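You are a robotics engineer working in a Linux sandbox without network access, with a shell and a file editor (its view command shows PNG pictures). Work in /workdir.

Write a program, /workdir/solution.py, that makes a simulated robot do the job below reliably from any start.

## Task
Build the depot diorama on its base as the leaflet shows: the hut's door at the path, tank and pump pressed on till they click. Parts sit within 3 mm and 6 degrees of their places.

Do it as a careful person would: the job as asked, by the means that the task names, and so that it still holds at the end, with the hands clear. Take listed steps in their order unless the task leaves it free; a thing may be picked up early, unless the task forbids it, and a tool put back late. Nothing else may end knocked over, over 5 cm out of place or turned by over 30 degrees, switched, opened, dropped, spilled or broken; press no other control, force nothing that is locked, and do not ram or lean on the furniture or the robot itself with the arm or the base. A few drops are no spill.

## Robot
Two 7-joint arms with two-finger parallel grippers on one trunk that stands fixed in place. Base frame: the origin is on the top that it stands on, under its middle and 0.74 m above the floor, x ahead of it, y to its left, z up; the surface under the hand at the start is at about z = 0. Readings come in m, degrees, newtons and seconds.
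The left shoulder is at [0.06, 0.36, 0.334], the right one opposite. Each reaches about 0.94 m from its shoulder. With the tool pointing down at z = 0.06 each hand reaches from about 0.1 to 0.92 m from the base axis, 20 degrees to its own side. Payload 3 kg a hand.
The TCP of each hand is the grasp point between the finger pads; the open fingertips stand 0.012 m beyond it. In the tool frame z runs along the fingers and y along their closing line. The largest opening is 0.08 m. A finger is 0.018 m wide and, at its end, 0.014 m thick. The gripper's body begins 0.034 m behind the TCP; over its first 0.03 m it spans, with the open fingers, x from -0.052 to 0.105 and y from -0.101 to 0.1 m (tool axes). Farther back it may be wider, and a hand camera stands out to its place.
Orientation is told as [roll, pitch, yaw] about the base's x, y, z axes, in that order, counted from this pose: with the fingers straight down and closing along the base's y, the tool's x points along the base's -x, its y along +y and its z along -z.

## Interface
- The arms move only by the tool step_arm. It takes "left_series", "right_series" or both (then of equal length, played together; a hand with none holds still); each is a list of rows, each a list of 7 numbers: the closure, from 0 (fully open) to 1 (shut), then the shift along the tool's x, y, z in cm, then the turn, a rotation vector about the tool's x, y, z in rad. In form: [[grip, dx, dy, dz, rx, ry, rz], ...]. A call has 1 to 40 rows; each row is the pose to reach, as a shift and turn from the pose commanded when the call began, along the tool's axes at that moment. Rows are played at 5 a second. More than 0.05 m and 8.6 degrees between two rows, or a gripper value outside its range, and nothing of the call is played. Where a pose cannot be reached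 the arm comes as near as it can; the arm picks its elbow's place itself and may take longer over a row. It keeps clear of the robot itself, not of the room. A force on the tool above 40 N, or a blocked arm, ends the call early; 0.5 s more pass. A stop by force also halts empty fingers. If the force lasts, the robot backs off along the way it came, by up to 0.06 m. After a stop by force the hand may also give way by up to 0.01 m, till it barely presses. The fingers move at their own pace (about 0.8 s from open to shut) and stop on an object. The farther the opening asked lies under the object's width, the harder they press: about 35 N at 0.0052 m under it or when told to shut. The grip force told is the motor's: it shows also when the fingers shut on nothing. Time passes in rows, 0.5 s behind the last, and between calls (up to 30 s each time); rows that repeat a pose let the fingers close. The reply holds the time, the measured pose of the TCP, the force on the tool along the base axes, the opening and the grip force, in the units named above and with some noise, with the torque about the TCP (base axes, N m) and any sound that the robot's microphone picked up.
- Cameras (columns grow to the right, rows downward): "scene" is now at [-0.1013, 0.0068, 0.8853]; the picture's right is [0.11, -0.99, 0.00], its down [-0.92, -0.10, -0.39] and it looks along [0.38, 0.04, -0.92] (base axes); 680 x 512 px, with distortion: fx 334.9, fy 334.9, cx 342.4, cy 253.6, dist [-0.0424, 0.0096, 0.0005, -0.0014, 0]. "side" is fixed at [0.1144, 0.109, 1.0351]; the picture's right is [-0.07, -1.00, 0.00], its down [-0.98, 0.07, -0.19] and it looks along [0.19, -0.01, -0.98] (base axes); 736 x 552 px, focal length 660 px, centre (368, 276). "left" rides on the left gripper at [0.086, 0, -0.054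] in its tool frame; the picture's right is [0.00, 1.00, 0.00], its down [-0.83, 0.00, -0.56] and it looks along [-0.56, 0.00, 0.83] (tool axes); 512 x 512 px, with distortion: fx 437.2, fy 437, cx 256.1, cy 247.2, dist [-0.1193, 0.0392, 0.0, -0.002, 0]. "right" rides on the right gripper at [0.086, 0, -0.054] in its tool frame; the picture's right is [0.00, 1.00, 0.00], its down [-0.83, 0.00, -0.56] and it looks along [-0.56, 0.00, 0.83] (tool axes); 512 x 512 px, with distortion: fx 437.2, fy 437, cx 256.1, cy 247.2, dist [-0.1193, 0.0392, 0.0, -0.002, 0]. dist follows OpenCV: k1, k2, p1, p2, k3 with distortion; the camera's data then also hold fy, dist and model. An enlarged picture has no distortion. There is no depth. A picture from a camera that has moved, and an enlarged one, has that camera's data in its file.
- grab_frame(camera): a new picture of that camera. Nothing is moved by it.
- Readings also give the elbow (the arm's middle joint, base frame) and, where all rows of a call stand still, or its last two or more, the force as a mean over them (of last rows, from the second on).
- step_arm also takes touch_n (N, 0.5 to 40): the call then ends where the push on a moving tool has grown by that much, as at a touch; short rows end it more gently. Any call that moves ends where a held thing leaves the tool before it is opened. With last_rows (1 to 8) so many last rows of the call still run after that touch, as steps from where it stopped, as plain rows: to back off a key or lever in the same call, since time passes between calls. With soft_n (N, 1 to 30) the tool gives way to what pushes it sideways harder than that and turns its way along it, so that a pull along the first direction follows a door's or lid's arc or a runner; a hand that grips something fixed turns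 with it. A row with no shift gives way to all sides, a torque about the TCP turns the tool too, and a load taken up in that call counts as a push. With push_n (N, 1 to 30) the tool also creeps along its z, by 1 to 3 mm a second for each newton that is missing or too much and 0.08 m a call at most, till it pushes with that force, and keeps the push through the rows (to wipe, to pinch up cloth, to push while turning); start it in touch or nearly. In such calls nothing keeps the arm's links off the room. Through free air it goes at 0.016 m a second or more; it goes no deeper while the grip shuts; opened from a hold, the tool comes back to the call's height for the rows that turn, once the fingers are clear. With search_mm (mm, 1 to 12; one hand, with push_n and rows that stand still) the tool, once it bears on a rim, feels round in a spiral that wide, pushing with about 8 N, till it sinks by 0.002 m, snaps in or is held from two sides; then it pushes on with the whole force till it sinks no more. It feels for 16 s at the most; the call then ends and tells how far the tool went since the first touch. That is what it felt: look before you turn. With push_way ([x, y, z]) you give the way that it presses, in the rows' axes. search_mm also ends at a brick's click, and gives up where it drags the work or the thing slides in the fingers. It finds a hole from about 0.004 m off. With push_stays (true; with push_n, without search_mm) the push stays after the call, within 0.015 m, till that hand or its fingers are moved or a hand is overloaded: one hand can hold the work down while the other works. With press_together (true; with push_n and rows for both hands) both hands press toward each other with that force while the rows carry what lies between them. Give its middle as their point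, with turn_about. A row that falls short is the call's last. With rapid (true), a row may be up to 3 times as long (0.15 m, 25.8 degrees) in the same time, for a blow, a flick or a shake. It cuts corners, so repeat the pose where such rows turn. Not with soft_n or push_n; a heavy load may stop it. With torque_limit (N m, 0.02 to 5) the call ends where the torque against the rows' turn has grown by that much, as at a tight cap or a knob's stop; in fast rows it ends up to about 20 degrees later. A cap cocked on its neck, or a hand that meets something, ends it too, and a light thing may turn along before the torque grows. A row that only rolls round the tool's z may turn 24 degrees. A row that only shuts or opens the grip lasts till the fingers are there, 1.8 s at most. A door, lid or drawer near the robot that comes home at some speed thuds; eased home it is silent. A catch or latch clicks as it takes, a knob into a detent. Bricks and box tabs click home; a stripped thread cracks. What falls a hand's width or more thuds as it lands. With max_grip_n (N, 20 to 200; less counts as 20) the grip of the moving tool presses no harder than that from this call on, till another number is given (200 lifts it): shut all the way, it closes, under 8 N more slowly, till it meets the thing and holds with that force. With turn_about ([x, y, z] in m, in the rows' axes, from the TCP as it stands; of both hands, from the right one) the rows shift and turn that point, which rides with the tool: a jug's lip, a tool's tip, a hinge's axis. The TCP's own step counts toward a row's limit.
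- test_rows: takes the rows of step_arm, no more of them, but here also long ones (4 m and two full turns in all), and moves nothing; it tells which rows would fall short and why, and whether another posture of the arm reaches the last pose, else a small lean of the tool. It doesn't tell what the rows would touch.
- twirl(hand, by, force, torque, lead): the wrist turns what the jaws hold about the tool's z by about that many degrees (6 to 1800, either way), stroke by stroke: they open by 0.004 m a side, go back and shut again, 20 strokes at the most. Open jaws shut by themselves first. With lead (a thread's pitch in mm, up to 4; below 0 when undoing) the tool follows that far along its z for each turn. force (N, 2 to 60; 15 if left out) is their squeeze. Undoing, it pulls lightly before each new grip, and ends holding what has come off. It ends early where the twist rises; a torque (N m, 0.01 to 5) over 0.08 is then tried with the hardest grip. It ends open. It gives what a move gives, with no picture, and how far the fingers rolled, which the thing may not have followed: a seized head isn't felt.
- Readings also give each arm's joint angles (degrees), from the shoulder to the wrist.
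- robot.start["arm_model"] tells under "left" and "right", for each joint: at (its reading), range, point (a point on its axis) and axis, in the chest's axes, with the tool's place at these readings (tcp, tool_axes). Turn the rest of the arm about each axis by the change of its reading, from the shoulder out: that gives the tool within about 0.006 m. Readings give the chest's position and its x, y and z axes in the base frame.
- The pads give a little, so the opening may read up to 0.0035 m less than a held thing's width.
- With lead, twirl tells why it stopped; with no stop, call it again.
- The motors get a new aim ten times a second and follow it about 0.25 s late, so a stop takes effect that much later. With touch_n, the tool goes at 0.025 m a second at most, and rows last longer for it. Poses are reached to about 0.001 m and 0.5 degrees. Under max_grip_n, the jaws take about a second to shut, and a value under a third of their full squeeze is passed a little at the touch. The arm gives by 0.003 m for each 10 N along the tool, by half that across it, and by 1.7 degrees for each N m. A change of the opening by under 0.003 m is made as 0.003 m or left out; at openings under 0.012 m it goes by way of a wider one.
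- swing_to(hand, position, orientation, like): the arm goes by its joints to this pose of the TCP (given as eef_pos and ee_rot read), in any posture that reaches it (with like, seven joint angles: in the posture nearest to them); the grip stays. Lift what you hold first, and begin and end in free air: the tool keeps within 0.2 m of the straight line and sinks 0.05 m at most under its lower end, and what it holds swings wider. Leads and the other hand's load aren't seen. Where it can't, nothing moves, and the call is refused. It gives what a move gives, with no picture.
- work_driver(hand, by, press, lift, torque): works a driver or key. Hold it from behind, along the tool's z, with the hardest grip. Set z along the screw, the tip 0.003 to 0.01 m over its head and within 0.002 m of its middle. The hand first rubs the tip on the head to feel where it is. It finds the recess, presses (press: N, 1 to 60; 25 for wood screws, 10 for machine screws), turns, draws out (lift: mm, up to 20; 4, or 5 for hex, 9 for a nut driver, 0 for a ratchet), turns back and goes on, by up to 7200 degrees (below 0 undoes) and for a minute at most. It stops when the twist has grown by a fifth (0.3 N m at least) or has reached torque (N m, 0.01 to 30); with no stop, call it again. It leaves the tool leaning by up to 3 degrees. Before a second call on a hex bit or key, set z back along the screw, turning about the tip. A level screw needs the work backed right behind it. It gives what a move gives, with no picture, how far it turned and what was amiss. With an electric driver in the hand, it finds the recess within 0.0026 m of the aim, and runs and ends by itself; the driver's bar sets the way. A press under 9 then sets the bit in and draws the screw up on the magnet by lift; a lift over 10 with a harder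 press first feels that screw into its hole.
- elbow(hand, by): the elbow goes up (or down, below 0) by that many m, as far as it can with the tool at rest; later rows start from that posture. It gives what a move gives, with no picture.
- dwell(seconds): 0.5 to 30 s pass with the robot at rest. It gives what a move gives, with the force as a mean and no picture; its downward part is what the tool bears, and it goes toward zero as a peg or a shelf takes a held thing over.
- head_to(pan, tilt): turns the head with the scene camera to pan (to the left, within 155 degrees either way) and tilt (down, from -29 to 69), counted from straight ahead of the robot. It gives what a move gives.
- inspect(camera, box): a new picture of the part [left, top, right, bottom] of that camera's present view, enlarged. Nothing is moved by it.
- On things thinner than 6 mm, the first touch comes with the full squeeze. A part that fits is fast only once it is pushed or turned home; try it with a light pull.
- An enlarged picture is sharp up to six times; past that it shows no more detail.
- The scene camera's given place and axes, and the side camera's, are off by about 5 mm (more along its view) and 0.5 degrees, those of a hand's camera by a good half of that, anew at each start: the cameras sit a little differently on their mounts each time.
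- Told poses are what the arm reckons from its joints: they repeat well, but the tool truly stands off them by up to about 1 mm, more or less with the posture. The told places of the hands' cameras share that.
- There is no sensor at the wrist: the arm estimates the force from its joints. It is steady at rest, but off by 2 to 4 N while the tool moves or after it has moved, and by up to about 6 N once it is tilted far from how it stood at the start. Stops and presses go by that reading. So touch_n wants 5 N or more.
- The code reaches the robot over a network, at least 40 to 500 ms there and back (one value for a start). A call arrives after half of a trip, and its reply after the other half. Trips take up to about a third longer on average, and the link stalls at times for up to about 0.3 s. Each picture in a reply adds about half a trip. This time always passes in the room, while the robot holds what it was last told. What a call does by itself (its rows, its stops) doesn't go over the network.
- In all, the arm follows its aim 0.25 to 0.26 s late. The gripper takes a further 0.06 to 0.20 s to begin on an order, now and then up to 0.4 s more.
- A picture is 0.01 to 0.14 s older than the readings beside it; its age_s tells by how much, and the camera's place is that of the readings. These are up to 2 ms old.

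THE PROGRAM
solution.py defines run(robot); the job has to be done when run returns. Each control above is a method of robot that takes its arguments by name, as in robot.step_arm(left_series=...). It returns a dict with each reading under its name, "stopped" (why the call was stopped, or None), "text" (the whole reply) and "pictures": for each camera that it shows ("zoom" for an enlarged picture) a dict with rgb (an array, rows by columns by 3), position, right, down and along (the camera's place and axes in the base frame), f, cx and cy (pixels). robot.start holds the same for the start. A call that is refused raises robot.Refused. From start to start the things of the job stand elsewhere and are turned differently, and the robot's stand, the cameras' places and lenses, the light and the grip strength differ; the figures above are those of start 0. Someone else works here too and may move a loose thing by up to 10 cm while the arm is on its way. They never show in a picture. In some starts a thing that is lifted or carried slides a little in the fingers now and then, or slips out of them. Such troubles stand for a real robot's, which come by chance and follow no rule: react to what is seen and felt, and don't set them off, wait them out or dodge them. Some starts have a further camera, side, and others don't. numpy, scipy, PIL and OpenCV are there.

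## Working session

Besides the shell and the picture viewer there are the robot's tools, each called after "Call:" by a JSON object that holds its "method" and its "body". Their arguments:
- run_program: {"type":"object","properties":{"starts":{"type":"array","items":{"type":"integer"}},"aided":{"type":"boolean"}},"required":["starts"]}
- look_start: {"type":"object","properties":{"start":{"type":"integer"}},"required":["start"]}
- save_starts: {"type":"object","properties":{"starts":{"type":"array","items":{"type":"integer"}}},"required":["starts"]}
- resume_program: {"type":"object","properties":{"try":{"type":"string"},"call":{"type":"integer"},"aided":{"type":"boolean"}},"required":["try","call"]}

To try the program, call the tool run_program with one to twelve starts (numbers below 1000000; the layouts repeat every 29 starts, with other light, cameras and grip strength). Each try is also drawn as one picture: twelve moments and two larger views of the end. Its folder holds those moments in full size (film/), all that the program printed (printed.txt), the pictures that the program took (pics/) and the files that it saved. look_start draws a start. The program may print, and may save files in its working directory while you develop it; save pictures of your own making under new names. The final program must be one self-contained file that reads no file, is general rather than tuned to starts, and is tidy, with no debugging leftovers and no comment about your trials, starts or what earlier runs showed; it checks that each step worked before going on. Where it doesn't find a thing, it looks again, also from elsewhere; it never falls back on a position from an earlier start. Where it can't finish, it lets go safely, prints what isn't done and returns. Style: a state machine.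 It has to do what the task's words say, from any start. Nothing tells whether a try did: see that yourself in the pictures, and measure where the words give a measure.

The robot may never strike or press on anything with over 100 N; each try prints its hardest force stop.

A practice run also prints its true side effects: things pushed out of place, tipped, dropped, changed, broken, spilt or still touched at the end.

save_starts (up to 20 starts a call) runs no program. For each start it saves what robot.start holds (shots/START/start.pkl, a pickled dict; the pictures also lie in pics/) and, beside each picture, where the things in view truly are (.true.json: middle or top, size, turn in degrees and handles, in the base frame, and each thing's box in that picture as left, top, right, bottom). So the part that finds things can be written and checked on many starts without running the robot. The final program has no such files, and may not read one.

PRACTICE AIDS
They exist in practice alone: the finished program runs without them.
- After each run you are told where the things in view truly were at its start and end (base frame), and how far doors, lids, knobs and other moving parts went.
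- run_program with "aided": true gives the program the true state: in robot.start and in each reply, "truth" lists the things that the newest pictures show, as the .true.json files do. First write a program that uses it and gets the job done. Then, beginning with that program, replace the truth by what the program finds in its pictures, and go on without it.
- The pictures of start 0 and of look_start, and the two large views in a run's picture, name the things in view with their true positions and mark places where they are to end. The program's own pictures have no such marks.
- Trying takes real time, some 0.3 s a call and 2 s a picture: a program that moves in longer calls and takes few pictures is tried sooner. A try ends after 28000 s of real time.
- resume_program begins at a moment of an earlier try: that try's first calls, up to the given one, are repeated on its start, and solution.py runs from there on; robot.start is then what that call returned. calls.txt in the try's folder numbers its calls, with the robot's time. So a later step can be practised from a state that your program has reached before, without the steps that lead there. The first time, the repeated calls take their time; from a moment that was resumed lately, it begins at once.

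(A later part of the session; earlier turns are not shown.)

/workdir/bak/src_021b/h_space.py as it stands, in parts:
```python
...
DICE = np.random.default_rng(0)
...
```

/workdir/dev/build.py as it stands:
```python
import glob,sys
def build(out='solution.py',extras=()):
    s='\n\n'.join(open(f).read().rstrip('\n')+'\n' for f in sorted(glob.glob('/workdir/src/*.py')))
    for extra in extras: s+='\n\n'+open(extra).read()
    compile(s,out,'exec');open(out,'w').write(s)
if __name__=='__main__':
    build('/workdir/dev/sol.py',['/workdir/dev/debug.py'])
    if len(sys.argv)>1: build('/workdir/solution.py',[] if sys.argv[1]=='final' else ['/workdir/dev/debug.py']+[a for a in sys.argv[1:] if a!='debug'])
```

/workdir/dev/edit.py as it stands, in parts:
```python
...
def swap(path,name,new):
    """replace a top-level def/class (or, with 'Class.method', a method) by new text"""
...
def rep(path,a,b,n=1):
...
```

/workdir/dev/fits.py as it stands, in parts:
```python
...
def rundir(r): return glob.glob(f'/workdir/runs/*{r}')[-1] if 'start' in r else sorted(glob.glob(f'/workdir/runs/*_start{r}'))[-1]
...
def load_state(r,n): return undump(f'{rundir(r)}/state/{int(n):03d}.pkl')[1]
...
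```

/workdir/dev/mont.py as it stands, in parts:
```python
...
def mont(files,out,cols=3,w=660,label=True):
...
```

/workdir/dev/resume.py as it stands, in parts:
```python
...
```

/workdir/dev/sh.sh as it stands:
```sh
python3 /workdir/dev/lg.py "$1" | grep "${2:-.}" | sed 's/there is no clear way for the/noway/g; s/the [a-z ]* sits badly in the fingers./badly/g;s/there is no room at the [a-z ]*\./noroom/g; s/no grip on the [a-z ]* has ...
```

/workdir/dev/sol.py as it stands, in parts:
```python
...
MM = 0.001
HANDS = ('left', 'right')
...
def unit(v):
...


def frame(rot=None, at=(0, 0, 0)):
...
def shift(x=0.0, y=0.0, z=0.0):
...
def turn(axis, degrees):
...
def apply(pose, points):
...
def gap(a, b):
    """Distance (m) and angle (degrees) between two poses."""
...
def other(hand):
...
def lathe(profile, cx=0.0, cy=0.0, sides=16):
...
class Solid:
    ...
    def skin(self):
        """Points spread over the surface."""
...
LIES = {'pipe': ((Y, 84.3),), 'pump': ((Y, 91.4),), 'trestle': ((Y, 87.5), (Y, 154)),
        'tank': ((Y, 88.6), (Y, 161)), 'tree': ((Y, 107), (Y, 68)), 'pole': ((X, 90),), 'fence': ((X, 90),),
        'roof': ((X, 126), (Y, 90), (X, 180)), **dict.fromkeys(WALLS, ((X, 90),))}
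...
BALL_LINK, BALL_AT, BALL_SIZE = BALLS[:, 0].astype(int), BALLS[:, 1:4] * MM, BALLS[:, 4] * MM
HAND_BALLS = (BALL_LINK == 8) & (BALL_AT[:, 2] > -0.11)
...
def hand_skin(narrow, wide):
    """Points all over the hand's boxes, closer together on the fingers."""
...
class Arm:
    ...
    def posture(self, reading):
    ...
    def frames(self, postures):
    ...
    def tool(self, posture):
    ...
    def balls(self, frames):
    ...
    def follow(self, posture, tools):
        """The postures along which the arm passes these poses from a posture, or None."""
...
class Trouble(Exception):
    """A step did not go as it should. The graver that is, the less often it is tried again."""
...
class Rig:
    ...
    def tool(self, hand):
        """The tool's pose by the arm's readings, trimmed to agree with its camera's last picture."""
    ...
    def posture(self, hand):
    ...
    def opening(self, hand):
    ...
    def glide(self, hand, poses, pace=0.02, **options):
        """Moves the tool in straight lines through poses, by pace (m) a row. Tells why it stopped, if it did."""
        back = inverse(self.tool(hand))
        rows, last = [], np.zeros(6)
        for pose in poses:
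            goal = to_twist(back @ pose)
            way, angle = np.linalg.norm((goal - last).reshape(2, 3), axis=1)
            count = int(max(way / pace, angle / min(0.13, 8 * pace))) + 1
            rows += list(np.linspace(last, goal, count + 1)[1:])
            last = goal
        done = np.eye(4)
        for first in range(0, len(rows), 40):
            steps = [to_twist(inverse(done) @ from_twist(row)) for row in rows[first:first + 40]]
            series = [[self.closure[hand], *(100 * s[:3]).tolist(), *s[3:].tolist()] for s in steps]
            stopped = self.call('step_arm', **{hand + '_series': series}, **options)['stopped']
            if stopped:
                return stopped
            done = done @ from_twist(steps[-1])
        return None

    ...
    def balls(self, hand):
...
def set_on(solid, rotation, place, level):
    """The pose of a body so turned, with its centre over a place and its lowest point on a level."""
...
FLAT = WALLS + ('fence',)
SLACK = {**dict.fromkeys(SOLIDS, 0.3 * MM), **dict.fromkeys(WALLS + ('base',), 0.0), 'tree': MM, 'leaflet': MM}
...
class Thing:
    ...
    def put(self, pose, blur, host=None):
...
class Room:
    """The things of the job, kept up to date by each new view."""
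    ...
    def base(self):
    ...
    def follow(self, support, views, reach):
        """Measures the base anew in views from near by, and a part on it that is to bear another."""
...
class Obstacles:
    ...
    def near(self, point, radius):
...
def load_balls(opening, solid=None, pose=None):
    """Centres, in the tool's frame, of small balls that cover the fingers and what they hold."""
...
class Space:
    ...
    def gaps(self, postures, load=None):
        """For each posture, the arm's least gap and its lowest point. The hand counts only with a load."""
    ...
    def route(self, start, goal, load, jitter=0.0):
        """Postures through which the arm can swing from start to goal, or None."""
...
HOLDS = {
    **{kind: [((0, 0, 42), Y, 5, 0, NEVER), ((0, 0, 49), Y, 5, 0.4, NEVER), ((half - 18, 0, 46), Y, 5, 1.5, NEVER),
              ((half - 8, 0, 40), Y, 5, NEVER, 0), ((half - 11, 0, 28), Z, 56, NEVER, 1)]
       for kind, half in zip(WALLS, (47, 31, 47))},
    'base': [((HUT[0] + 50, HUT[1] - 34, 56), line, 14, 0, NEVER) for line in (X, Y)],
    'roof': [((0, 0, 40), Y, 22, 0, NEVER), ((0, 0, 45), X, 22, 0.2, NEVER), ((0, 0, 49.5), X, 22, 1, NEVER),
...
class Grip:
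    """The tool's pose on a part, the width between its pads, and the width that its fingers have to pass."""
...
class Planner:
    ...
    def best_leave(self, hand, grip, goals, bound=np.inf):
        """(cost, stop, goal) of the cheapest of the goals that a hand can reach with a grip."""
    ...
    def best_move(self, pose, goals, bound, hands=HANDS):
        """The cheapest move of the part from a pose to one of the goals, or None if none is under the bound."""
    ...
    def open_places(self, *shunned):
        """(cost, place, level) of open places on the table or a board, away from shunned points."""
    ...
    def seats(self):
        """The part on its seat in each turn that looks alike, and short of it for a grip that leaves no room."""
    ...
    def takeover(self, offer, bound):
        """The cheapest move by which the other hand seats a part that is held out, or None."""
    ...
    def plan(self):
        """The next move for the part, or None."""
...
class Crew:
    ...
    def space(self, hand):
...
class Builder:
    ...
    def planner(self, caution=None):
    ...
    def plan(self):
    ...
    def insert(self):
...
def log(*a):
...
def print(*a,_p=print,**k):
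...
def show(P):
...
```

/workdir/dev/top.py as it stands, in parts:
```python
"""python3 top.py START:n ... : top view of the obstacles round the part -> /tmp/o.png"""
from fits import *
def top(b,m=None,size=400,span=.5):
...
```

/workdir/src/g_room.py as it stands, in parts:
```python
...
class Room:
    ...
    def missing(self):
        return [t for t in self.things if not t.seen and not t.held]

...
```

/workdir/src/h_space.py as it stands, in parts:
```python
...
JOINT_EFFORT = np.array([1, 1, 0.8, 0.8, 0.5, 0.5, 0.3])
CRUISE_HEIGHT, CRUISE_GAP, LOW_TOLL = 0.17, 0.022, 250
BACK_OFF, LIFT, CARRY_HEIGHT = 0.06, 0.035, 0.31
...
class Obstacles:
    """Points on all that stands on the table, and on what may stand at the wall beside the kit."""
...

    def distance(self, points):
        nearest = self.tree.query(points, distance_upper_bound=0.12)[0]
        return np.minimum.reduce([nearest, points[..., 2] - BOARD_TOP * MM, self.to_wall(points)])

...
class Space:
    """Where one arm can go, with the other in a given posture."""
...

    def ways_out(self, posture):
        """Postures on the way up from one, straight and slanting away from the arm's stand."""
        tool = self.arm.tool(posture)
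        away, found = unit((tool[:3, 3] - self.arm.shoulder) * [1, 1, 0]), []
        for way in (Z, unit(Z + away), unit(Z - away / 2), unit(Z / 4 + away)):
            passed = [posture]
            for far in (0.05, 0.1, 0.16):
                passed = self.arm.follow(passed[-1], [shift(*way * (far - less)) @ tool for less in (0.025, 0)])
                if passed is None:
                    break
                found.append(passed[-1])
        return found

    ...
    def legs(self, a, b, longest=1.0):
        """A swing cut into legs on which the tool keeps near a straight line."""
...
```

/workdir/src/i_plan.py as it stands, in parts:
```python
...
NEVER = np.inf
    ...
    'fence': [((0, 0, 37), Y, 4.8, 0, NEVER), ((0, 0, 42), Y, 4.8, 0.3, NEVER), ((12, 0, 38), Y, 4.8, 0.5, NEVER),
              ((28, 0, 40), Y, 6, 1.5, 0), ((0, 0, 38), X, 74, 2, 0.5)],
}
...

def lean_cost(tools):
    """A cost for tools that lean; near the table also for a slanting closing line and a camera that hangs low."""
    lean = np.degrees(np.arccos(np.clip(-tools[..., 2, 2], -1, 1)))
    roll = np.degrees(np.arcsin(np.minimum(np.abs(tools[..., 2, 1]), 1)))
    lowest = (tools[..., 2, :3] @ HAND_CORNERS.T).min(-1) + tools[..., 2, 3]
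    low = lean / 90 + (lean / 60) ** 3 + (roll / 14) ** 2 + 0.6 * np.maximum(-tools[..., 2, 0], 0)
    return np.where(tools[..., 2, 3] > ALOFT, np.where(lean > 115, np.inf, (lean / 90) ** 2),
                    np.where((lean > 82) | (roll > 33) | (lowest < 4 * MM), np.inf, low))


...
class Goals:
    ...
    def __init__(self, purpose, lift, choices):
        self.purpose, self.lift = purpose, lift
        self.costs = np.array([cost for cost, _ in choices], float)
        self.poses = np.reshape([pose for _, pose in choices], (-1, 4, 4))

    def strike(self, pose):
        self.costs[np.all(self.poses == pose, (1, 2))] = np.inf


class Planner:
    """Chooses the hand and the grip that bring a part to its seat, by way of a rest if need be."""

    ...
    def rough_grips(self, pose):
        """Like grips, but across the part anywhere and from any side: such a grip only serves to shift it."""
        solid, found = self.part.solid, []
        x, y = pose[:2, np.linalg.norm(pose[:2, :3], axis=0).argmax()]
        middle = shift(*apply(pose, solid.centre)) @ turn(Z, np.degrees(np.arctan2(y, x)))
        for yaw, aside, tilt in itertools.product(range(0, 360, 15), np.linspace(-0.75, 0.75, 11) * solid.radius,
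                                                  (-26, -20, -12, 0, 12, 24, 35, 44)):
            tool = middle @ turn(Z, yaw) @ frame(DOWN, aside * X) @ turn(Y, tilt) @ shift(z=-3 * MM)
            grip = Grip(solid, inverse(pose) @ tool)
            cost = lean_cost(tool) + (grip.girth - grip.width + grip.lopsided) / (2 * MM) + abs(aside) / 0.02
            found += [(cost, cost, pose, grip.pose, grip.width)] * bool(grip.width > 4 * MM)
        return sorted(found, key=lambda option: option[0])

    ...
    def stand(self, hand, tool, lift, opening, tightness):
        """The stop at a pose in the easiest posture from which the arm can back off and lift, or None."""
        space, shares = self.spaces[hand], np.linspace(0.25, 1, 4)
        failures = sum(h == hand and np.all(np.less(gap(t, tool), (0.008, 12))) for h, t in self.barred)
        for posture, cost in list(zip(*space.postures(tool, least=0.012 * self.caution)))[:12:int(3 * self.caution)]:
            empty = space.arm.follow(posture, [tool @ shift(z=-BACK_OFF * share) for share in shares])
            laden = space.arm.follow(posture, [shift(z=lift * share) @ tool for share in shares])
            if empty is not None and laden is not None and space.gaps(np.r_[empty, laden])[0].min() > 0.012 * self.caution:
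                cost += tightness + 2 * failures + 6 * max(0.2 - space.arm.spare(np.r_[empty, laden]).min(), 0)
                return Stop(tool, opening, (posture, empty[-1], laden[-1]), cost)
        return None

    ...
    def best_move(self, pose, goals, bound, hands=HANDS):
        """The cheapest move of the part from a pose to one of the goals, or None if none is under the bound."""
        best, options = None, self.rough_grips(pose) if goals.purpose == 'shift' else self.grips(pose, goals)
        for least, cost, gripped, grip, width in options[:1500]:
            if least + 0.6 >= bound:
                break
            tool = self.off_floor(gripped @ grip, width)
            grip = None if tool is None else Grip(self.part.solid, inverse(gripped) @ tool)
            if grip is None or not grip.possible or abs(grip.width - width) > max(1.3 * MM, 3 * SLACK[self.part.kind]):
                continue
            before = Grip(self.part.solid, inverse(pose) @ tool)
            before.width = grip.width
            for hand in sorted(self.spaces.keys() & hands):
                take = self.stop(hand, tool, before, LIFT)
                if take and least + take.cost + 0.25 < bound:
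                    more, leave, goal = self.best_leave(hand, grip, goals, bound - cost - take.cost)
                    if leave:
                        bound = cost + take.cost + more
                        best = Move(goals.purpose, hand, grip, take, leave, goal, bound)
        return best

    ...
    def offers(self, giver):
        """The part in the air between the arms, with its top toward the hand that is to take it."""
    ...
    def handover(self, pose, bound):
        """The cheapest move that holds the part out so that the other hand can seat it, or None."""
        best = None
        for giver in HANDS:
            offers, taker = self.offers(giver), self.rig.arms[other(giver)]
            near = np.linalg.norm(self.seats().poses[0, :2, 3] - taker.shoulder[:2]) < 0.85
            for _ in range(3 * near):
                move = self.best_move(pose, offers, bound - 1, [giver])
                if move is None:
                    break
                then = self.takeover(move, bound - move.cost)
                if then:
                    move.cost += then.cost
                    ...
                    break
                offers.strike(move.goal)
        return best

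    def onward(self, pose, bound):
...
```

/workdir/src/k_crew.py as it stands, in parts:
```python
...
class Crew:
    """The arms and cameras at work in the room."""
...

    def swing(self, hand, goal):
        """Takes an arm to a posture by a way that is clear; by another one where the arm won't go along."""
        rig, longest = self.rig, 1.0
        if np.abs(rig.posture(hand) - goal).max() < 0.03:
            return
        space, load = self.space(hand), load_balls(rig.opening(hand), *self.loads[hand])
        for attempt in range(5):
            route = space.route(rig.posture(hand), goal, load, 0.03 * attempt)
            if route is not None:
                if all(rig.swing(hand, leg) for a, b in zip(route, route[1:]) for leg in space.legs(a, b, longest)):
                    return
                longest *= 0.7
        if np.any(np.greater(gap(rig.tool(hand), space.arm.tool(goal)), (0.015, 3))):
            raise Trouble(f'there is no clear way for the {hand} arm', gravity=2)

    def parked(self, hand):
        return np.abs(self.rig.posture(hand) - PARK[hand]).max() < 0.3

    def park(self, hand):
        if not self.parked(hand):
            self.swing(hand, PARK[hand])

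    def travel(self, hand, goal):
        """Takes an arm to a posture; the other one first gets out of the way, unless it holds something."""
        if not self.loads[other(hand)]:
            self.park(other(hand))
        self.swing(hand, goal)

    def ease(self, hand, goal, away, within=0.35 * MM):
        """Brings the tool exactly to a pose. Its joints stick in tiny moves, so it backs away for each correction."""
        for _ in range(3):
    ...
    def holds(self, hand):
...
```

View /workdir/runs/023_start10/film.png

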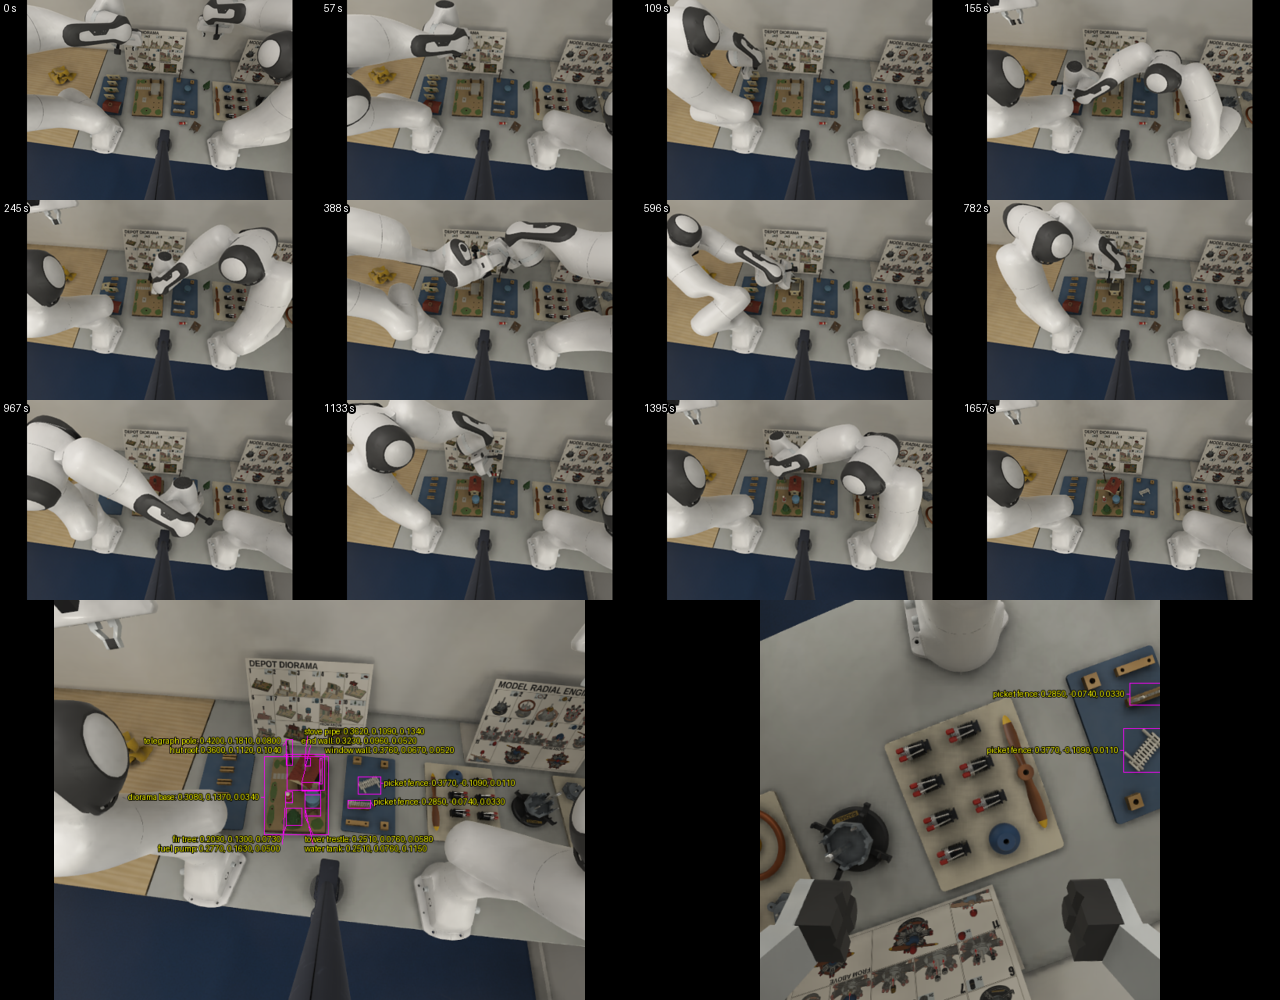

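```bash
cd /workdir; grep -n "roof q=" runs/021_start10/log.txt | tail -3 | cut -c1-120; grep -v "fit#\|inspect" runs/023_start10/log.txt | sed -n '/^\[20\]/,$p' | sed 's/ T\[[^]]*\]//; s/step_arm//; s/stopped in row//; s/grab_frame..camera..//' | grep -v "swing_to.*dq[0-9] *$" | cut -c1-120 | head -50; ls runs/023_start10/pics | grep png | tail -32 | tr '\n' ' '
```

```text
3522:    fit#67 seated roof q=0.89 n=224 d=[-0.1  -0.47  0.06] [ 0.15 -0.61  0.12]
3523:    fit#68 seated roof q=0.88 n=226 d=[-0.18 -0.48 -0.41] [ 0.12 -0.6   0.12]
3525:    fit#70 follow roof q=0.89 n=228 d=[-0.07 -0.06  0.03] [-0.    0.   -0.01]
[20] LOCATE fence call=902 t=1544 cpu=37
  904 grab_frame {'camera': 'left'}  
[21] PLAN fence call=904 t=1546 cpu=40
    move shift left cost 5.2 lean 26/26 w73.8 open80 grip [ 0.38 11.89 51.61] rpy[-180.    -62.59  -91.83]
[22] REACH fence call=904 t=1546 cpu=43
  905   l [225.99  79.36 287.99] F[ 0.4 -0.8 -1.8] o80.0 rows2  
  909 grab_frame {'camera': 'left'}  
[23] GRASP fence call=909 t=1561 cpu=44
  910   l [195.3   16.46  77.52] F[-0.5 -1.1 -0.1] o80.0 rows3  
  911  {'touch_n': 7} l [208.    31.36  39.22] F[ 0.4 -0.9 -1.1] o80.0 rows9  
  912   l [208.1   31.56  38.82] F[ 0.3  0.3 -1. ] o72.8 rows3  
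  913  {'touch_n': 25} l [207.4   31.46  74.12] F[ 0.4 -0.6 -1.9] o72.8 rows7  
  914 grab_frame {'camera': 'left'}  
[24] CARRY fence call=914 t=1569 cpu=44
  915 swing_to  l [287.6  -79.06 182.36] F[  7.9 -11.   17.9] o20.2 dq12 stopped (left hand): the held thing left the to
!! Could not bring it to its goal: stopped (left hand): the held thing left the tool; the commanded pose is now the meas
    move shift left cost 1.0 lean 26/25 w74.2 open80 grip [ 0.21 11.3  51.11] rpy[179.88 -63.52 -90.57]
[25] RECOVER fence call=915 t=1570 cpu=44
[26] CARRY fence call=915 t=1570 cpu=44
    move shift left cost 3.0 lean 26/25 w74.2 open80 grip [ 0.21 11.3  51.11] rpy[179.88 -63.52 -90.57]
[27] EYE fence call=917 t=1574 cpu=44
  918 grab_frame {'camera': 'left'}  
!! Could not see whether it still sits in the fingers as it was gripped: the fence has slipped out.
[28] RECOVER fence call=918 t=1574 cpu=44
[29] LOCATE fence call=918 t=1574 cpu=44
  921 grab_frame {'camera': 'left'}  
  922 swing_to  l [295.62  38.64 186.11] F[-0.4 -0.6 -2.1] o0.0 dq15  
  923 grab_frame {'camera': 'left'}  
  926 grab_frame {'camera': 'left'}  
  929 grab_frame {'camera': 'left'}  
[30] PLAN fence call=929 t=1602 cpu=65
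    move shift right cost 8.4 lean 0/0 w52.9 open65 grip [ 21.76 -12.65  24.57] rpy[-81.75   0.   -23.39]
[31] REACH fence call=929 t=1602 cpu=67
  930   r [ 331.34 -458.55  547.44] F[1.9 3.9 0.3] o65.0 rows2  
  938 grab_frame {'camera': 'right'}  
[32] GRASP fence call=938 t=1626 cpu=68
  939   r [285.33  -4.54  64.34] F[1.4 2.8 3.5] o65.0 rows3  
  940  {'touch_n': 7} r [286.03  -3.44  22.34] F[3.1 2.9 3.9] o65.0 rows9  
  941   r [285.93  -3.54  22.34] F[3.2 2.8 3.9] o44.5 rows3  
  942  {'touch_n': 25} r [286.03  -3.34  57.64] F[ 2.2  1.  -0.2] o44.5 rows8  
  943 grab_frame {'camera': 'right'}  
[33] CARRY fence call=943 t=1636 cpu=68
    move shift right cost 0.2 lean 0/1 w52.4 open65 grip [ 21.77 -12.44  24.6 ] rpy[-82.87   1.14 -23.2 ]
[34] EYE fence call=946 t=1642 cpu=68
  947 grab_frame {'camera': 'right'}  
[35] REST fence call=947 t=1642 cpu=69
  948  {'touch_n': 6} r [ 392.58 -133.17   38.99] F[2.1 0.4 4.3] o44.4 rows6  
  949  {'touch_n': 5} r [ 392.37 -133.17   30.69] F[0.9 1.8 4.4] o44.4 rows7  
  950   r [ 392.17 -132.97   29.59] F[-0.8  2.2  4.7] o64.4 rows3  
  951   r [ 392.57 -131.87   89.39] F[2.1 2.6 0.3] o64.4 rows8  
1003_right.png 1009_right.png 1013_right.png 1018_right.png 912_right.png 917_right.png 922_right.png 923_right.png 926_zoom.png 928_zoom.png 931_zoom.png 937_right.png 942_right.png 945_right.png 956_left.png 960_left.png 965_left.png 968_left.png 974_left.png 979_left.png 983_left.png 986_left.png 988_left.png 991_left.png 994_left.png 
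```

```bash
cd /workdir; rm -f /tmp/o.png; cat > dev/pm.py <<'E'
"""python3 dev/pm.py RUNDIR size cols n n n : montage of numbered pictures"""
import sys,glob,cv2,numpy as np
d,size,cols=sys.argv[1],int(sys.argv[2]),int(sys.argv[3]);ims=[]
for n in sys.argv[4:]:
    f=glob.glob(f'{d}/pics/{int(n):03d}_*.png')[0] if n.isdigit() else f'{d}/{n}';im=cv2.resize(cv2.imread(f),(size,size),interpolation=cv2.INTER_AREA);cv2.putText(im,n,(3,14),0,.5,(0,255,255));ims.append(im)
ims+=[ims[0]*0]*(-len(ims)%cols);cv2.imwrite('/tmp/o.png',np.vstack([np.hstack(ims[i:i+cols]) for i in range(0,len(ims),cols)]))
E
python3 dev/pm.py runs/023_start10 250 5 912 942 956 960 968 974 979 983 986 988; grep "swing_to" runs/023_start10/log.txt | awk '{print}' | sed 's/swing_to//' | cut -c1-75 | sed -n '14,30p'
```

```text
  876   r [327.9   33.18 182.07] F[2.  4.1 4.5] o80.0 dq6  
  877   r [353.97  13.55  96.25] F[ 2.2 -0.4  1.1] o80.0 dq1  
  879   r [370.31   4.34 143.55] F[1.7 3.1 1.2] o80.0 dq1  
  880   r [331.71   4.58 288.55] F[0.3 3.5 0.1] o80.0 dq1  
  883   r [ 436.38 -245.59  421.  ] F[1.5 1.5 0.5] o80.0 dq1  
  884   r [ 331.24 -458.85  548.34] F[2.9 3.8 0.6] o80.0 dq0  
  885   l [427.99 221.62 376.15] F[-0.1 -0.9 -2.6] o0.0 dq2  
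  886   l [242.59  -9.55 177.19] F[ 1.8 -0.5 -2. ] o0.0 dq1  
  887   l [243.89  -9.95  77.49] F[ 1.5 -0.7 -2.4] o0.0 dq1  
  894   l [182.53  -8.22 240.35] F[ 1.  -0.4 -3.3] o62.2 dq1  
  895   l [185.88  34.95  94.51] F[ 1.6 -1.3 -2. ] o62.2 dq7  
  902   l [215.4   14.73 105.6 ] F[-0.4 -1.3 -2. ] o0.0 dq8 stopped (left h
  903   l [225.45  79.27 288.09] F[ 0.1 -0.3 -1.8] o0.0 dq1  
  906   l [271.05  46.97 254.31] F[ 0.6 -1.  -0.2] o80.0 dq1  
  907   l [266.63 -13.88 212.91] F[1.2 0.7 0.4] o80.0 dq2  
  908   l [190.47  11.15  92.67] F[ 0.5 -0.5 -0.8] o80.0 dq0  
  915   l [287.6  -79.06 182.36] F[  7.9 -11.   17.9] o20.2 dq12 stopped (l
```

View /tmp/o.png

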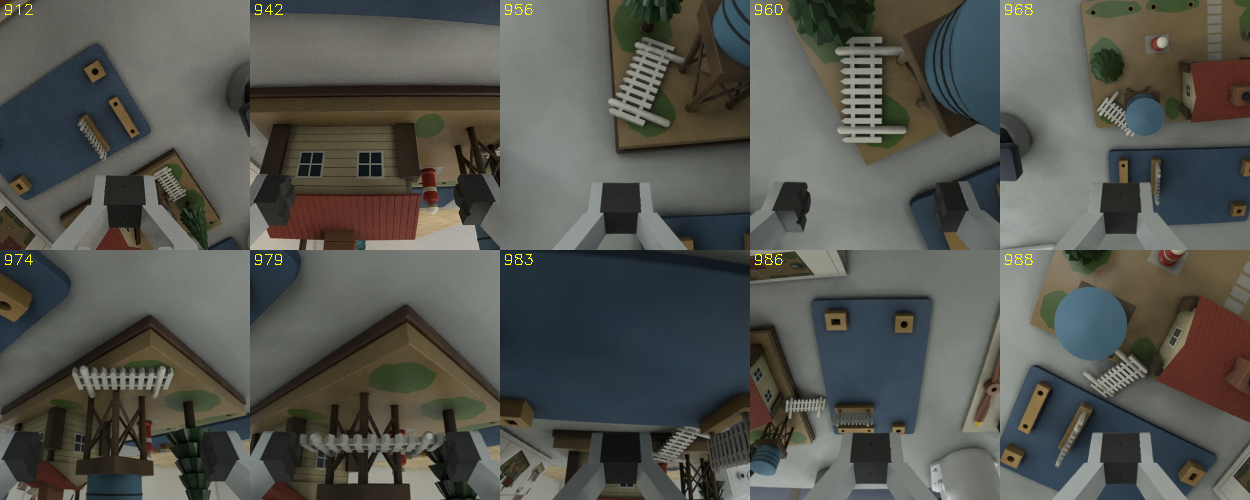

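```bash
cd /workdir; grep -E "^ *91[456]" runs/023_start10/calls.txt | cut -c1-330; cd dev; cat > tmp1.py <<'E'
from fits import *
b=load_state('023_start10',24);e=load_state('023_start10',25);h='left';rig=b.rig
m=e.move;sp=b.crew.space(h);load=load_balls(rig.opening(h),*b.crew.loads[h])
print(np.degrees(rig.posture(h)),np.degrees(e.rig.posture(h)),e.rig.readings['left_torque'])
r=sp.route(rig.posture(h),m.leave.laden,load);print(np.degrees(r))
for q in list(np.linspace(r[0],r[1],9))+[e.rig.posture(h)]:
    T=sp.arm.tool(q);P=apply(T,hand_skin(.074,.074));F=apply(T@b.in_hand,b.part.solid.skin);B=sp.arm.balls(sp.arm.frames(q))[0]
    o=[]
    for nm,pts,sz in(('hand',P,0),('part',F,0),('arm',B[~HAND_BALLS],BALL_SIZE[~HAND_BALLS])):
        d=[((cKDTree(apply(t.pose,t.solid.skin)).query(pts)[0]-sz).min(),t.kind) for t in b.room.things if t is not b.part];d=min(d);o.append((nm,round(d[0]*1000),d[1]))
    print((T[:3,3]*1000).round(),round(sp.gaps(q[None],load)[0][0]*1000),o)
E
python3 tmp1.py
```

```text
914 1569.0 s grab_frame
915 1570.5 s swing_to
916 1572.6 s swing_to
[ -17.    17.1  -52.3 -149.4   50.4  131.6  195.3] [ -16.1    9.5  -53.4 -136.2   50.1  131.   195.5] [0.35, 1.29, 0.38]
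[[ -17.     17.1   -52.3  -149.4    50.4   131.6   195.3 ]
 [ -17.      2.1   -52.3  -124.4    50.4   131.6   195.3 ]
 [ -45.63   43.73  -16.9   -95.11   23.9   111.88  188.68]]
[208.  32.  74.] -6 [('hand', 16, 'tank'), ('part', 2, 'trestle'), ('arm', 22, 'hut board')]
[229.   4.  95.] -10 [('hand', 27, 'trestle'), ('part', 0, 'trestle'), ('arm', 22, 'hut board')]
[249. -24. 119.] 10 [('hand', 39, 'trestle'), ('part', 21, 'tank'), ('arm', 22, 'hut board')]
[268. -50. 146.] 40 [('hand', 65, 'tank'), ('part', 51, 'tank'), ('arm', 22, 'hut board')]
[285. -74. 176.] 74 [('hand', 92, 'tank'), ('part', 85, 'tank'), ('arm', 22, 'hut board')]
[301. -97. 209.] 82 [('hand', 119, 'tank'), ('part', 122, 'fence'), ('arm', 22, 'hut board')]
[ 314. -118.  244.] 82 [('hand', 150, 'tank'), ('part', 157, 'fence'), ('arm', 22, 'hut board')]
[ 325. -138.  281.] 82 [('hand', 184, 'tank'), ('part', 192, 'fence'), ('arm', 22, 'hut board')]
[ 334. -155.  320.] 82 [('hand', 220, 'tank'), ('part', 231, 'fence'), ('arm', 22, 'hut board')]
[287. -78. 182.] 80 [('hand', 98, 'tank'), ('part', 91, 'tank'), ('arm', 22, 'hut board')]
```

```bash
cd /workdir
cat > dev/tmp0.py <<'E'
from edit import *
P='/workdir/src/i_plan.py';L='/workdir/src/l_build.py';H='/workdir/src/h_space.py';K='/workdir/src/k_crew.py'
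rep(H,"    def ways_out(self, posture):",'''    def roomier(self, posture, load, skin):
        """A posture with room to swing, a straight way off a tight one. skin is that of the hand and what it holds."""
        tool, best = self.arm.tool(posture), (-np.inf, posture)
        ways = np.vstack([Z, -tool[:3, 2], DICE.normal(lathe([(0.4, 1), (1, 0.8), (1, 0.1)], sides=8), 0.1)])
        for way in unit(ways) if self.gaps([posture], load)[0] < SWING_GAP else ():
            there, least = [posture], 8 * MM
            for far in np.arange(0.008, 0.16, 0.008):
                pose = shift(*way * far) @ tool
                there = self.arm.follow(there[0], [pose])
                if there is None or least - far / 30 < best[0]:
                    break
                least = min(least, self.obstacles.distance(apply(pose, skin), least).min(), *self.gaps(there)[0])
                if self.gaps(there, load)[0] > 2 * SWING_GAP and least - far / 30 > best[0]:
                    best = least - far / 30, there[0]
        return best[1]

    def ways_out(self, posture):''')
rep(H,"""    def distance(self, points):
        nearest = self.tree.query(points, distance_upper_bound=0.12)[0]""","""    def distance(self, points, within=0.12):
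        nearest = self.tree.query(points, distance_upper_bound=max(within, MM))[0]""")
rep(H,"CRUISE_HEIGHT, CRUISE_GAP, LOW_TOLL = 0.17, 0.022, 250","CRUISE_HEIGHT, CRUISE_GAP, SWING_GAP, LOW_TOLL = 0.17, 0.022, 0.007, 250")
swap(K,'Crew.swing','''    def swing(self, hand, goal):
        """Takes an arm to a posture by a way that is clear. Out of and into tight places it goes slowly."""
        rig, tool = self.rig, self.rig.arms[hand].tool
        if np.abs(rig.posture(hand) - goal).max() < 0.03:
            return
        space, load, start = self.space(hand), load_balls(rig.opening(hand), *self.loads[hand]), rig.posture(hand)
        first, last = (space.roomier(end, load, self.skin(hand)) for end in (start, goal))
        if first is not start:
            self.creep(hand, tool(first))
        self.cruise(hand, last, space, load)
        if last is not goal:
            self.creep(hand, tool(goal))

    def creep(self, hand, goal):
        stopped = self.rig.glide(hand, [goal], pace=0.005, touch_n=12)
        if stopped:
            raise Trouble(stopped)

    def cruise(self, hand, goal, space, load):
        """Swings an arm to a posture; by another way where the arm won't go along."""
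        rig, longest = self.rig, 1.0
        for attempt in range(5):
            route = space.route(rig.posture(hand), goal, load, 0.03 * attempt)
            if route is not None:
                if all(rig.swing(hand, leg) for a, b in zip(route, route[1:]) for leg in space.legs(a, b, longest)):
                    return
                longest *= 0.7
        if np.any(np.greater(gap(rig.tool(hand), space.arm.tool(goal)), (0.015, 3))):
            raise Trouble(f'there is no clear way for the {hand} arm', gravity=2)
''')
swap(K,'Crew.space','''    def skin(self, hand):
        """Points on a hand and on what it holds, in the tool's frame."""
        held = [apply(self.loads[hand][1], self.loads[hand][0].skin)] if self.loads[hand] else []
        return np.vstack([hand_skin(self.rig.opening(hand), self.rig.opening(hand)), *held])

    def space(self, hand):
        rival = other(hand)
        obstacles = Obstacles(self.room, more=[apply(self.rig.tool(rival), self.skin(rival))])
        return Space(self.rig, hand, obstacles, self.rig.posture(rival))
''')
rep(P,"""        for yaw, aside, tilt in itertools.product(range(0, 360, 15), np.linspace(-0.75, 0.75, 11) * solid.radius,
                                                  (-26, -20, -12, 0, 12, 24, 35, 44)):""","""        yaws, asides = range(0, 360, 90 if self.part.kind in FLAT else 15), np.linspace(-0.75, 0.75, 13) * solid.radius
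        for yaw, aside, tilt in itertools.product(yaws, asides, (-26, -20, -12, 0, 12, 24, 35, 44)):""")
rep(P,"bool(grip.width > 4 * MM)","bool(grip.width > 4 * MM and grip.lopsided < 8 * MM)")
E
python3 dev/tmp0.py; python3 dev/build.py; cd dev; cat > tmp1.py <<'E'
from fits import *
import re
for r in ('020_start12','020_start13','020_start2','020_start6','023_start10'):
  out=[]
  for n in re.findall(r'^\[(\d+)\] (?:CARRY|EYE|GRASP|CHECK)',open(rundir(r)+'/log.txt').read(),re.M):
    b=load_state(r,n);h=b.hand;rig=b.rig;sp=b.crew.space(h);load=load_balls(rig.opening(h),*b.crew.loads[h]);q=rig.posture(h);g=sp.gaps([q],load)[0][0]
    if g<SWING_GAP:
        t0=time.time();f=sp.roomier(q,load,b.crew.skin(h));out.append(f"{n}{b.state.name[:2]} {b.part.kind} g{g*1000:.0f} {((sp.arm.tool(f)-sp.arm.tool(q))[:3,3]*1000).round()} {time.time()-t0:.1f}s")
  print(r,out)
E
python3 tmp1.py
```

```text
020_start12 ['108CA pump g5 [  2. -12.  10.] 0.1s']
020_start13 ['55CA roof g-8 [15. 19.  1.] 0.1s', '77CA pipe g6 [ -1. -12.  11.] 0.1s', '124CA tree g5 [-24.  -2.  -1.] 0.2s', '157CH fence g5 [ 0. -0. 16.] 0.1s']
020_start2 ['135CA tree g-5 [-31.   4.   5.] 0.2s']
020_start6 []
023_start10 ['5CA fence g-10 [-40. -37.  47.] 0.5s', '18CA fence g-10 [-38. -36.  37.] 0.5s', '24CA fence g-6 [-27. -29.   5.] 0.2s', '33CA fence g-3 [ 32. -22.  28.] 0.2s']
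```

```bash
cd /workdir/dev; cat > t_lying.py <<'E'
"""python3 t_lying.py START:n count : plans for the step's part lying at random open places"""
from fits import *
rng=np.random.default_rng(1)
for a in sys.argv[2:]:
  s,n=a.split(':');b=load_state(s,n);b.barred=[];b.troubles=0;b.offered=None;b.part=b.wanted;b.part.held=False;out=[]
  pl=list(b.planner().open_places())
  for k in range(int(sys.argv[1])):
    c,place,level=pl[k%len(pl)];lie=LIES[b.part.kind][k%len(LIES[b.part.kind])]
    b.part.put(set_on(b.part.solid,turn(Z,rng.uniform(0,360))@turn(*lie),place,level),MM)
    t0=time.time();p=b.planner();m=p.plan();out.append(f"{m and m.purpose} {m and round(m.cost,1)} {time.time()-t0:.0f}s")
  print(a,b.part.kind,out,flush=True)
E
python3 t_lying.py 8 021_start8:275 & python3 t_lying.py 8 021_start10:302; wait
```

```text
021_start10:302 fence ['offer 9.3 3s', 'rest 2.9 4s', 'None None 0s', 'rest 4.8 6s', 'seat 7.7 2s', 'rest 4.5 4s', 'None None 0s', 'seat 8.2 2s']
021_start8:275 fence ['rest 3.9 10s', 'rest 2.5 10s', 'rest 2.5 10s', 'rest 2.6 10s', 'rest 2.6 10s', 'rest 2.5 11s', 'rest 2.6 11s', 'rest 2.8 11s']
```

```bash
cd /workdir; grep -n "def make_fence" -A10 src/b_shapes.py; grep -n "^HAND_BOXES" -A4 src/*.py | cut -c1-200
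```

```text
262:def make_fence():
263-    pieces = [('picket', lathe([(1.8, 0), (3, 1.8), (3, 48.2), (1.8, 50)], x, 0)) for x in (-28, 28)]
264-    pieces += [('picket', slab(0, 0, 70, 3, z, z + 3)) for z in (23, 37)]
265-    outline = ((-2, 18), (2, 18), (2, 44), (0, 47), (-2, 44))
266-    for k in (-5, -3, -2, -1, 0, 1, 2, 3, 5):
267-        pieces.append(('picket', np.array([(7 * k + x, y, z) for x, z in outline for y in (-2.4, 2.4)])))
268-    return Solid(pieces, 2)
269-
270-
271-def make_board(holders):
272-    a = np.radians(np.arange(0, 91, 30))
src/d_arm.py:34:HAND_BOXES = np.array([((-22, -102, -65), (22, 102, -34)), ((-31, -104, -115), (31, 104, -65)),
src/d_arm.py-35-                       ((-53, -18, -83), (-22, 18, -45)), ((74, -16, -86), (111, 16, -51)),
src/d_arm.py-36-                       ((28, -8, -102), (80, 8, -70)), ((-45, -45, -170), (45, 45, -108))]) * MM
src/d_arm.py-37-HAND_CORNERS = np.vstack([block(*box.T) for box in HAND_BOXES])
src/d_arm.py-38-FINGER_BOXES = np.array([((-9, 0, -9), (9, 14.5, 12)), ((-10, 7, -18), (10, 21, -9)),
```

```bash
cd /workdir; cat > dev/tmp0.py <<'E'
from edit import *
P='/workdir/src/i_plan.py'
rep(P,"((0, 0, 38), X, 74, 2, 0.5)],","((0, 0, 38), X, 74, 2, NEVER), ((0, 0, 24), X, 74, NEVER, 0.3),\n              ((14, 0, 32.5), Z, 29, NEVER, 0.8)],")
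rep(P,"        self.purpose, self.lift = purpose, lift\n","        self.purpose, self.lift, self.spurned = purpose, lift, []\n")
rep(P,"""    def strike(self, pose):
        self.costs[np.all(self.poses == pose, (1, 2))] = np.inf
""","""    def strike(self, pose):
        self.costs[np.all(self.poses == pose, (1, 2))] = np.inf

    def spurns(self, grip):
        return any(alike(grip, spurned) for spurned in self.spurned)
""")
rep(P,"sum(h == hand and np.all(np.less(gap(t, tool), (0.008, 12))) for h, t in self.barred)","sum(h == hand and alike(t, tool) for h, t in self.barred)")
rep(P,"def lean_cost(tools):","def alike(tool, rival):\n    return np.all(np.less(gap(tool, rival), (0.008, 12)))\n\n\ndef lean_cost(tools):")
rep(P,"""            if grip is None or not grip.possible or abs(grip.width - width) > max(1.3 * MM, 3 * SLACK[self.part.kind]):
                continue
""","""            if grip is None or not grip.possible or goals.spurns(grip.pose):
                continue
            if abs(grip.width - width) > max(1.3 * MM, 3 * SLACK[self.part.kind]):
                continue
""")
rep(P,"            for _ in range(3 * near):","            for attempt in range(8 * near):")
rep(P,"                offers.strike(move.goal)\n        return best","                offers.strike(move.goal)\n                offers.spurned += [move.grip.pose] * (attempt > 1)\n        return best")
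E
python3 dev/tmp0.py; python3 dev/build.py; cd dev; python3 t_lying.py 8 021_start8:275 & python3 t_lying.py 8 021_start10:302; wait
```

```text
021_start10:302 fence ['offer 7.5 5s', 'rest 2.9 14s', 'offer 8.8 2s', 'offer 6.2 3s', 'offer 7.2 4s', 'offer 7.7 4s', 'offer 10.2 7s', 'seat 8.2 2s']
021_start8:275 fence ['rest 2.9 38s', 'rest 2.5 37s', 'rest 2.4 38s', 'rest 2.4 40s', 'rest 2.7 38s', 'rest 2.4 37s', 'rest 2.5 40s', 'rest 2.6 37s']
```

```bash
cd /workdir/dev; cat > tmp1.py <<'E'
from fits import *
b=load_state('021_start8',275);b.barred=[];b.troubles=0;p=b.planner();S=p.seats();print(S.poses[0,:3,3],show(b.room.base.pose),[s.kind for s in b.built][-3:])
for h in HANDS:
  R=[]
  for point,line,width,c,_ in HOLDS['fence']:
    if c is NEVER: continue
    sq=frame(np.c_[np.cross(line,-Z),line,-Z])
    for tilt in np.arange(-90,91,7.5):
      for flip in (0,180):
        g=Grip(b.part.solid,shift(*np.multiply(point,MM))@turn(line,tilt)@sq@turn(Z,flip)@shift(z=-3*MM))
        cost,l,_=p.best_leave(h,g,S)
        if l: R.append((round(cost+c,1),point,width,tilt))
  print(h,sorted(set(R))[:8])
for giver in HANDS:
    o=p.offers(giver)
    for k in range(4):
        m=p.best_move(b.part.pose,o,21,[giver])
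        if not m: break
        t=p.takeover(m,40);print(giver,round(m.cost,1),show(m.grip.pose),t and round(t.cost,1));o.strike(m.goal);o.spurned.append(m.grip.pose)
E
python3 tmp1.py | sed 's/np.float64//g'
```

```text
[ 0.3  -0.02  0.01] [379.78  65.56  -0.34] rpy[ -0.01   0.05 -91.47] ['tree', 'pole', 'fence']
left []
right []
left 1.3 [ 0.   12.17 25.16] rpy[-180.    67.5   90. ] None
left 2.2 [ -0.   -11.37  23.62] rpy[  0.  -82.5 -90. ] None
left 2.9 [ 0.   11.36 24.4 ] rpy[-180.    82.5   90. ] None
left 3.5 [  0.   -12.17  22.86] rpy[  0.  -67.5 -90. ] None
right 1.2 [ 0.   12.17 25.16] rpy[-180.    67.5   90. ] None
right 1.8 [ -0.   -11.37  23.62] rpy[  0.  -82.5 -90. ] None
right 2.7 [ 0.   11.36 24.4 ] rpy[-180.    82.5   90. ] None
right 3.2 [  0.   -12.17  22.86] rpy[  0.  -67.5 -90. ] None
```

```bash
cd /workdir/dev; W=400 sh sh.sh 021_start8 'fence' | tail -2; sed -i '/^for giver/,$d; s/p=b.planner();/p=b.planner(.75);/' tmp1.py; python3 tmp1.py | sed 's/np.float64//g'; rm -f /tmp/o.png; python3 - <<'E'
from top import *
b=load_state('021_start8',275);b.part.put(b.planner().seats().poses[0],MM);print([(t.kind,t.seen,t.built,(t.centre*1000).round()) for t in b.room.parts if not t.built]);mont([top(b,None,500,.6)],'/tmp/o.png',1,500)
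E
```

```text
[261] t=1769 LOCATE: r6.9/67/23 ![265]DROPPED fence. T[([.298 .065 .035] 88.0 0 [.01 .06]) ([.26 -.063 .003] 11.0 90 [.0 .006])] l2.9/15/15 REST[273] r2.6/7/8 REST[280] l2.8/7/8 REST[287] r2.7/0/0 REST[294] r2.6/0/0 REST[301] l2.8/0/0 REST[308] l2.7/0/0 REST[315]
[317] t=2156 LOCATE: l2.7/0/0 REST[323] r2.9/7/8 ![327]close on the fence. r3.0/8/8 ![331]moved r2.7/0/0 REST[339] r2.7/0/0 REST[346] r2.6/0/0 REST[353] l2.8/8/8 REST[360] r3.0/15/15 REST[367]
[ 0.3  -0.02  0.01] [379.78  65.56  -0.34] rpy[ -0.01   0.05 -91.47] ['tree', 'pole', 'fence']
left []
right []
[('fence', True, False, array([295., -25.,  35.]))]
```

View /tmp/o.png

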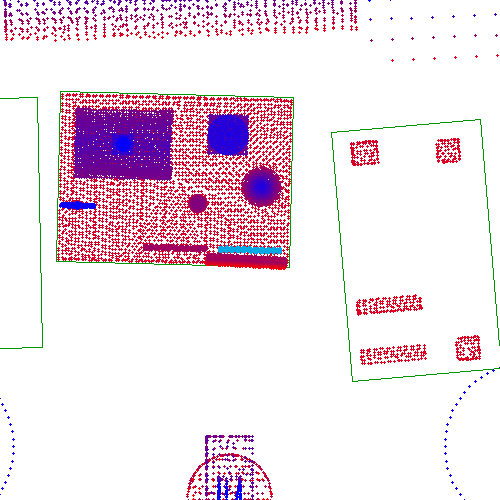

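```bash
cd /workdir/dev; python3 - <<'E'
from fits import *
for n in (262,267,268,275):
  b=load_state('021_start8',n);c=np.array([.28,-.02,.03])
  print(n,[(t.kind,t.seen,t.built,t.host and t.host.kind,(t.centre*1000).round(),round(t.blur*1000,1)) for t in b.room.things if t.local is not None and np.linalg.norm(t.centre-c)<.09],len(b.room.heaps[np.linalg.norm(b.room.heaps-c,axis=1)<.06]),b.offered, len(b.room.things))
o=b.planner().obstacles;P=o.near(c,.05);P=P[P[:,2]>.026];print(P.min(0),P.max(0))
print([(t.kind,t.host and t.host.kind,(t.centre*1000).round().tolist()) for t in b.room.things])
E
```

```text
262 [('window wall', True, True, None, array([282., -20.,  28.]), np.float64(3.1)), ('fence', True, True, 'base', array([298.,  65.,  35.]), 1.0)] 0 None 17
267 [('window wall', True, True, None, array([282., -20.,  28.]), np.float64(3.1)), ('fence', True, True, 'base', array([298.,  65.,  35.]), 1.0)] 0 None 17
268 [('window wall', True, True, None, array([282., -20.,  28.]), np.float64(3.1)), ('fence', True, True, 'base', array([298.,  65.,  35.]), 1.0), ('fence', True, False, 'base', array([259., -64.,   3.]), np.float64(3.3))] 0 None 17
275 [('window wall', True, True, None, array([282., -20.,  28.]), np.float64(3.1)), ('fence', True, True, 'base', array([298.,  65.,  35.]), 1.0)] 0 None 17
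[ 0.28 -0.07  0.03] [0.29 0.03 0.06]Traceback (most recent call last):
  File "<stdin>", line 6, in <module>
  File "/workdir/dev/sol.py", line 1231, in centre
    return apply(self.pose, self.solid.centre)
  File "/workdir/dev/sol.py", line 52, in apply
    return np.asarray(points) @ pose[:3, :3].T + pose[:3, 3]
                                ~~~~^^^^^^^^
TypeError: 'NoneType' object is not subscriptable
```

```bash
cd /workdir; python3 - <<'E'
import sys;sys.path.insert(0,'dev')
from edit import *
rep('src/g_room.py',"if not t.seen and not t.held]","if not (t.seen or t.held or t.built)]")
E
python3 dev/lint.py | tail -5; python3 dev/build.py debug
```

```text
unused globals ['_']
unused attrs []
long lines 10 of 2927
```

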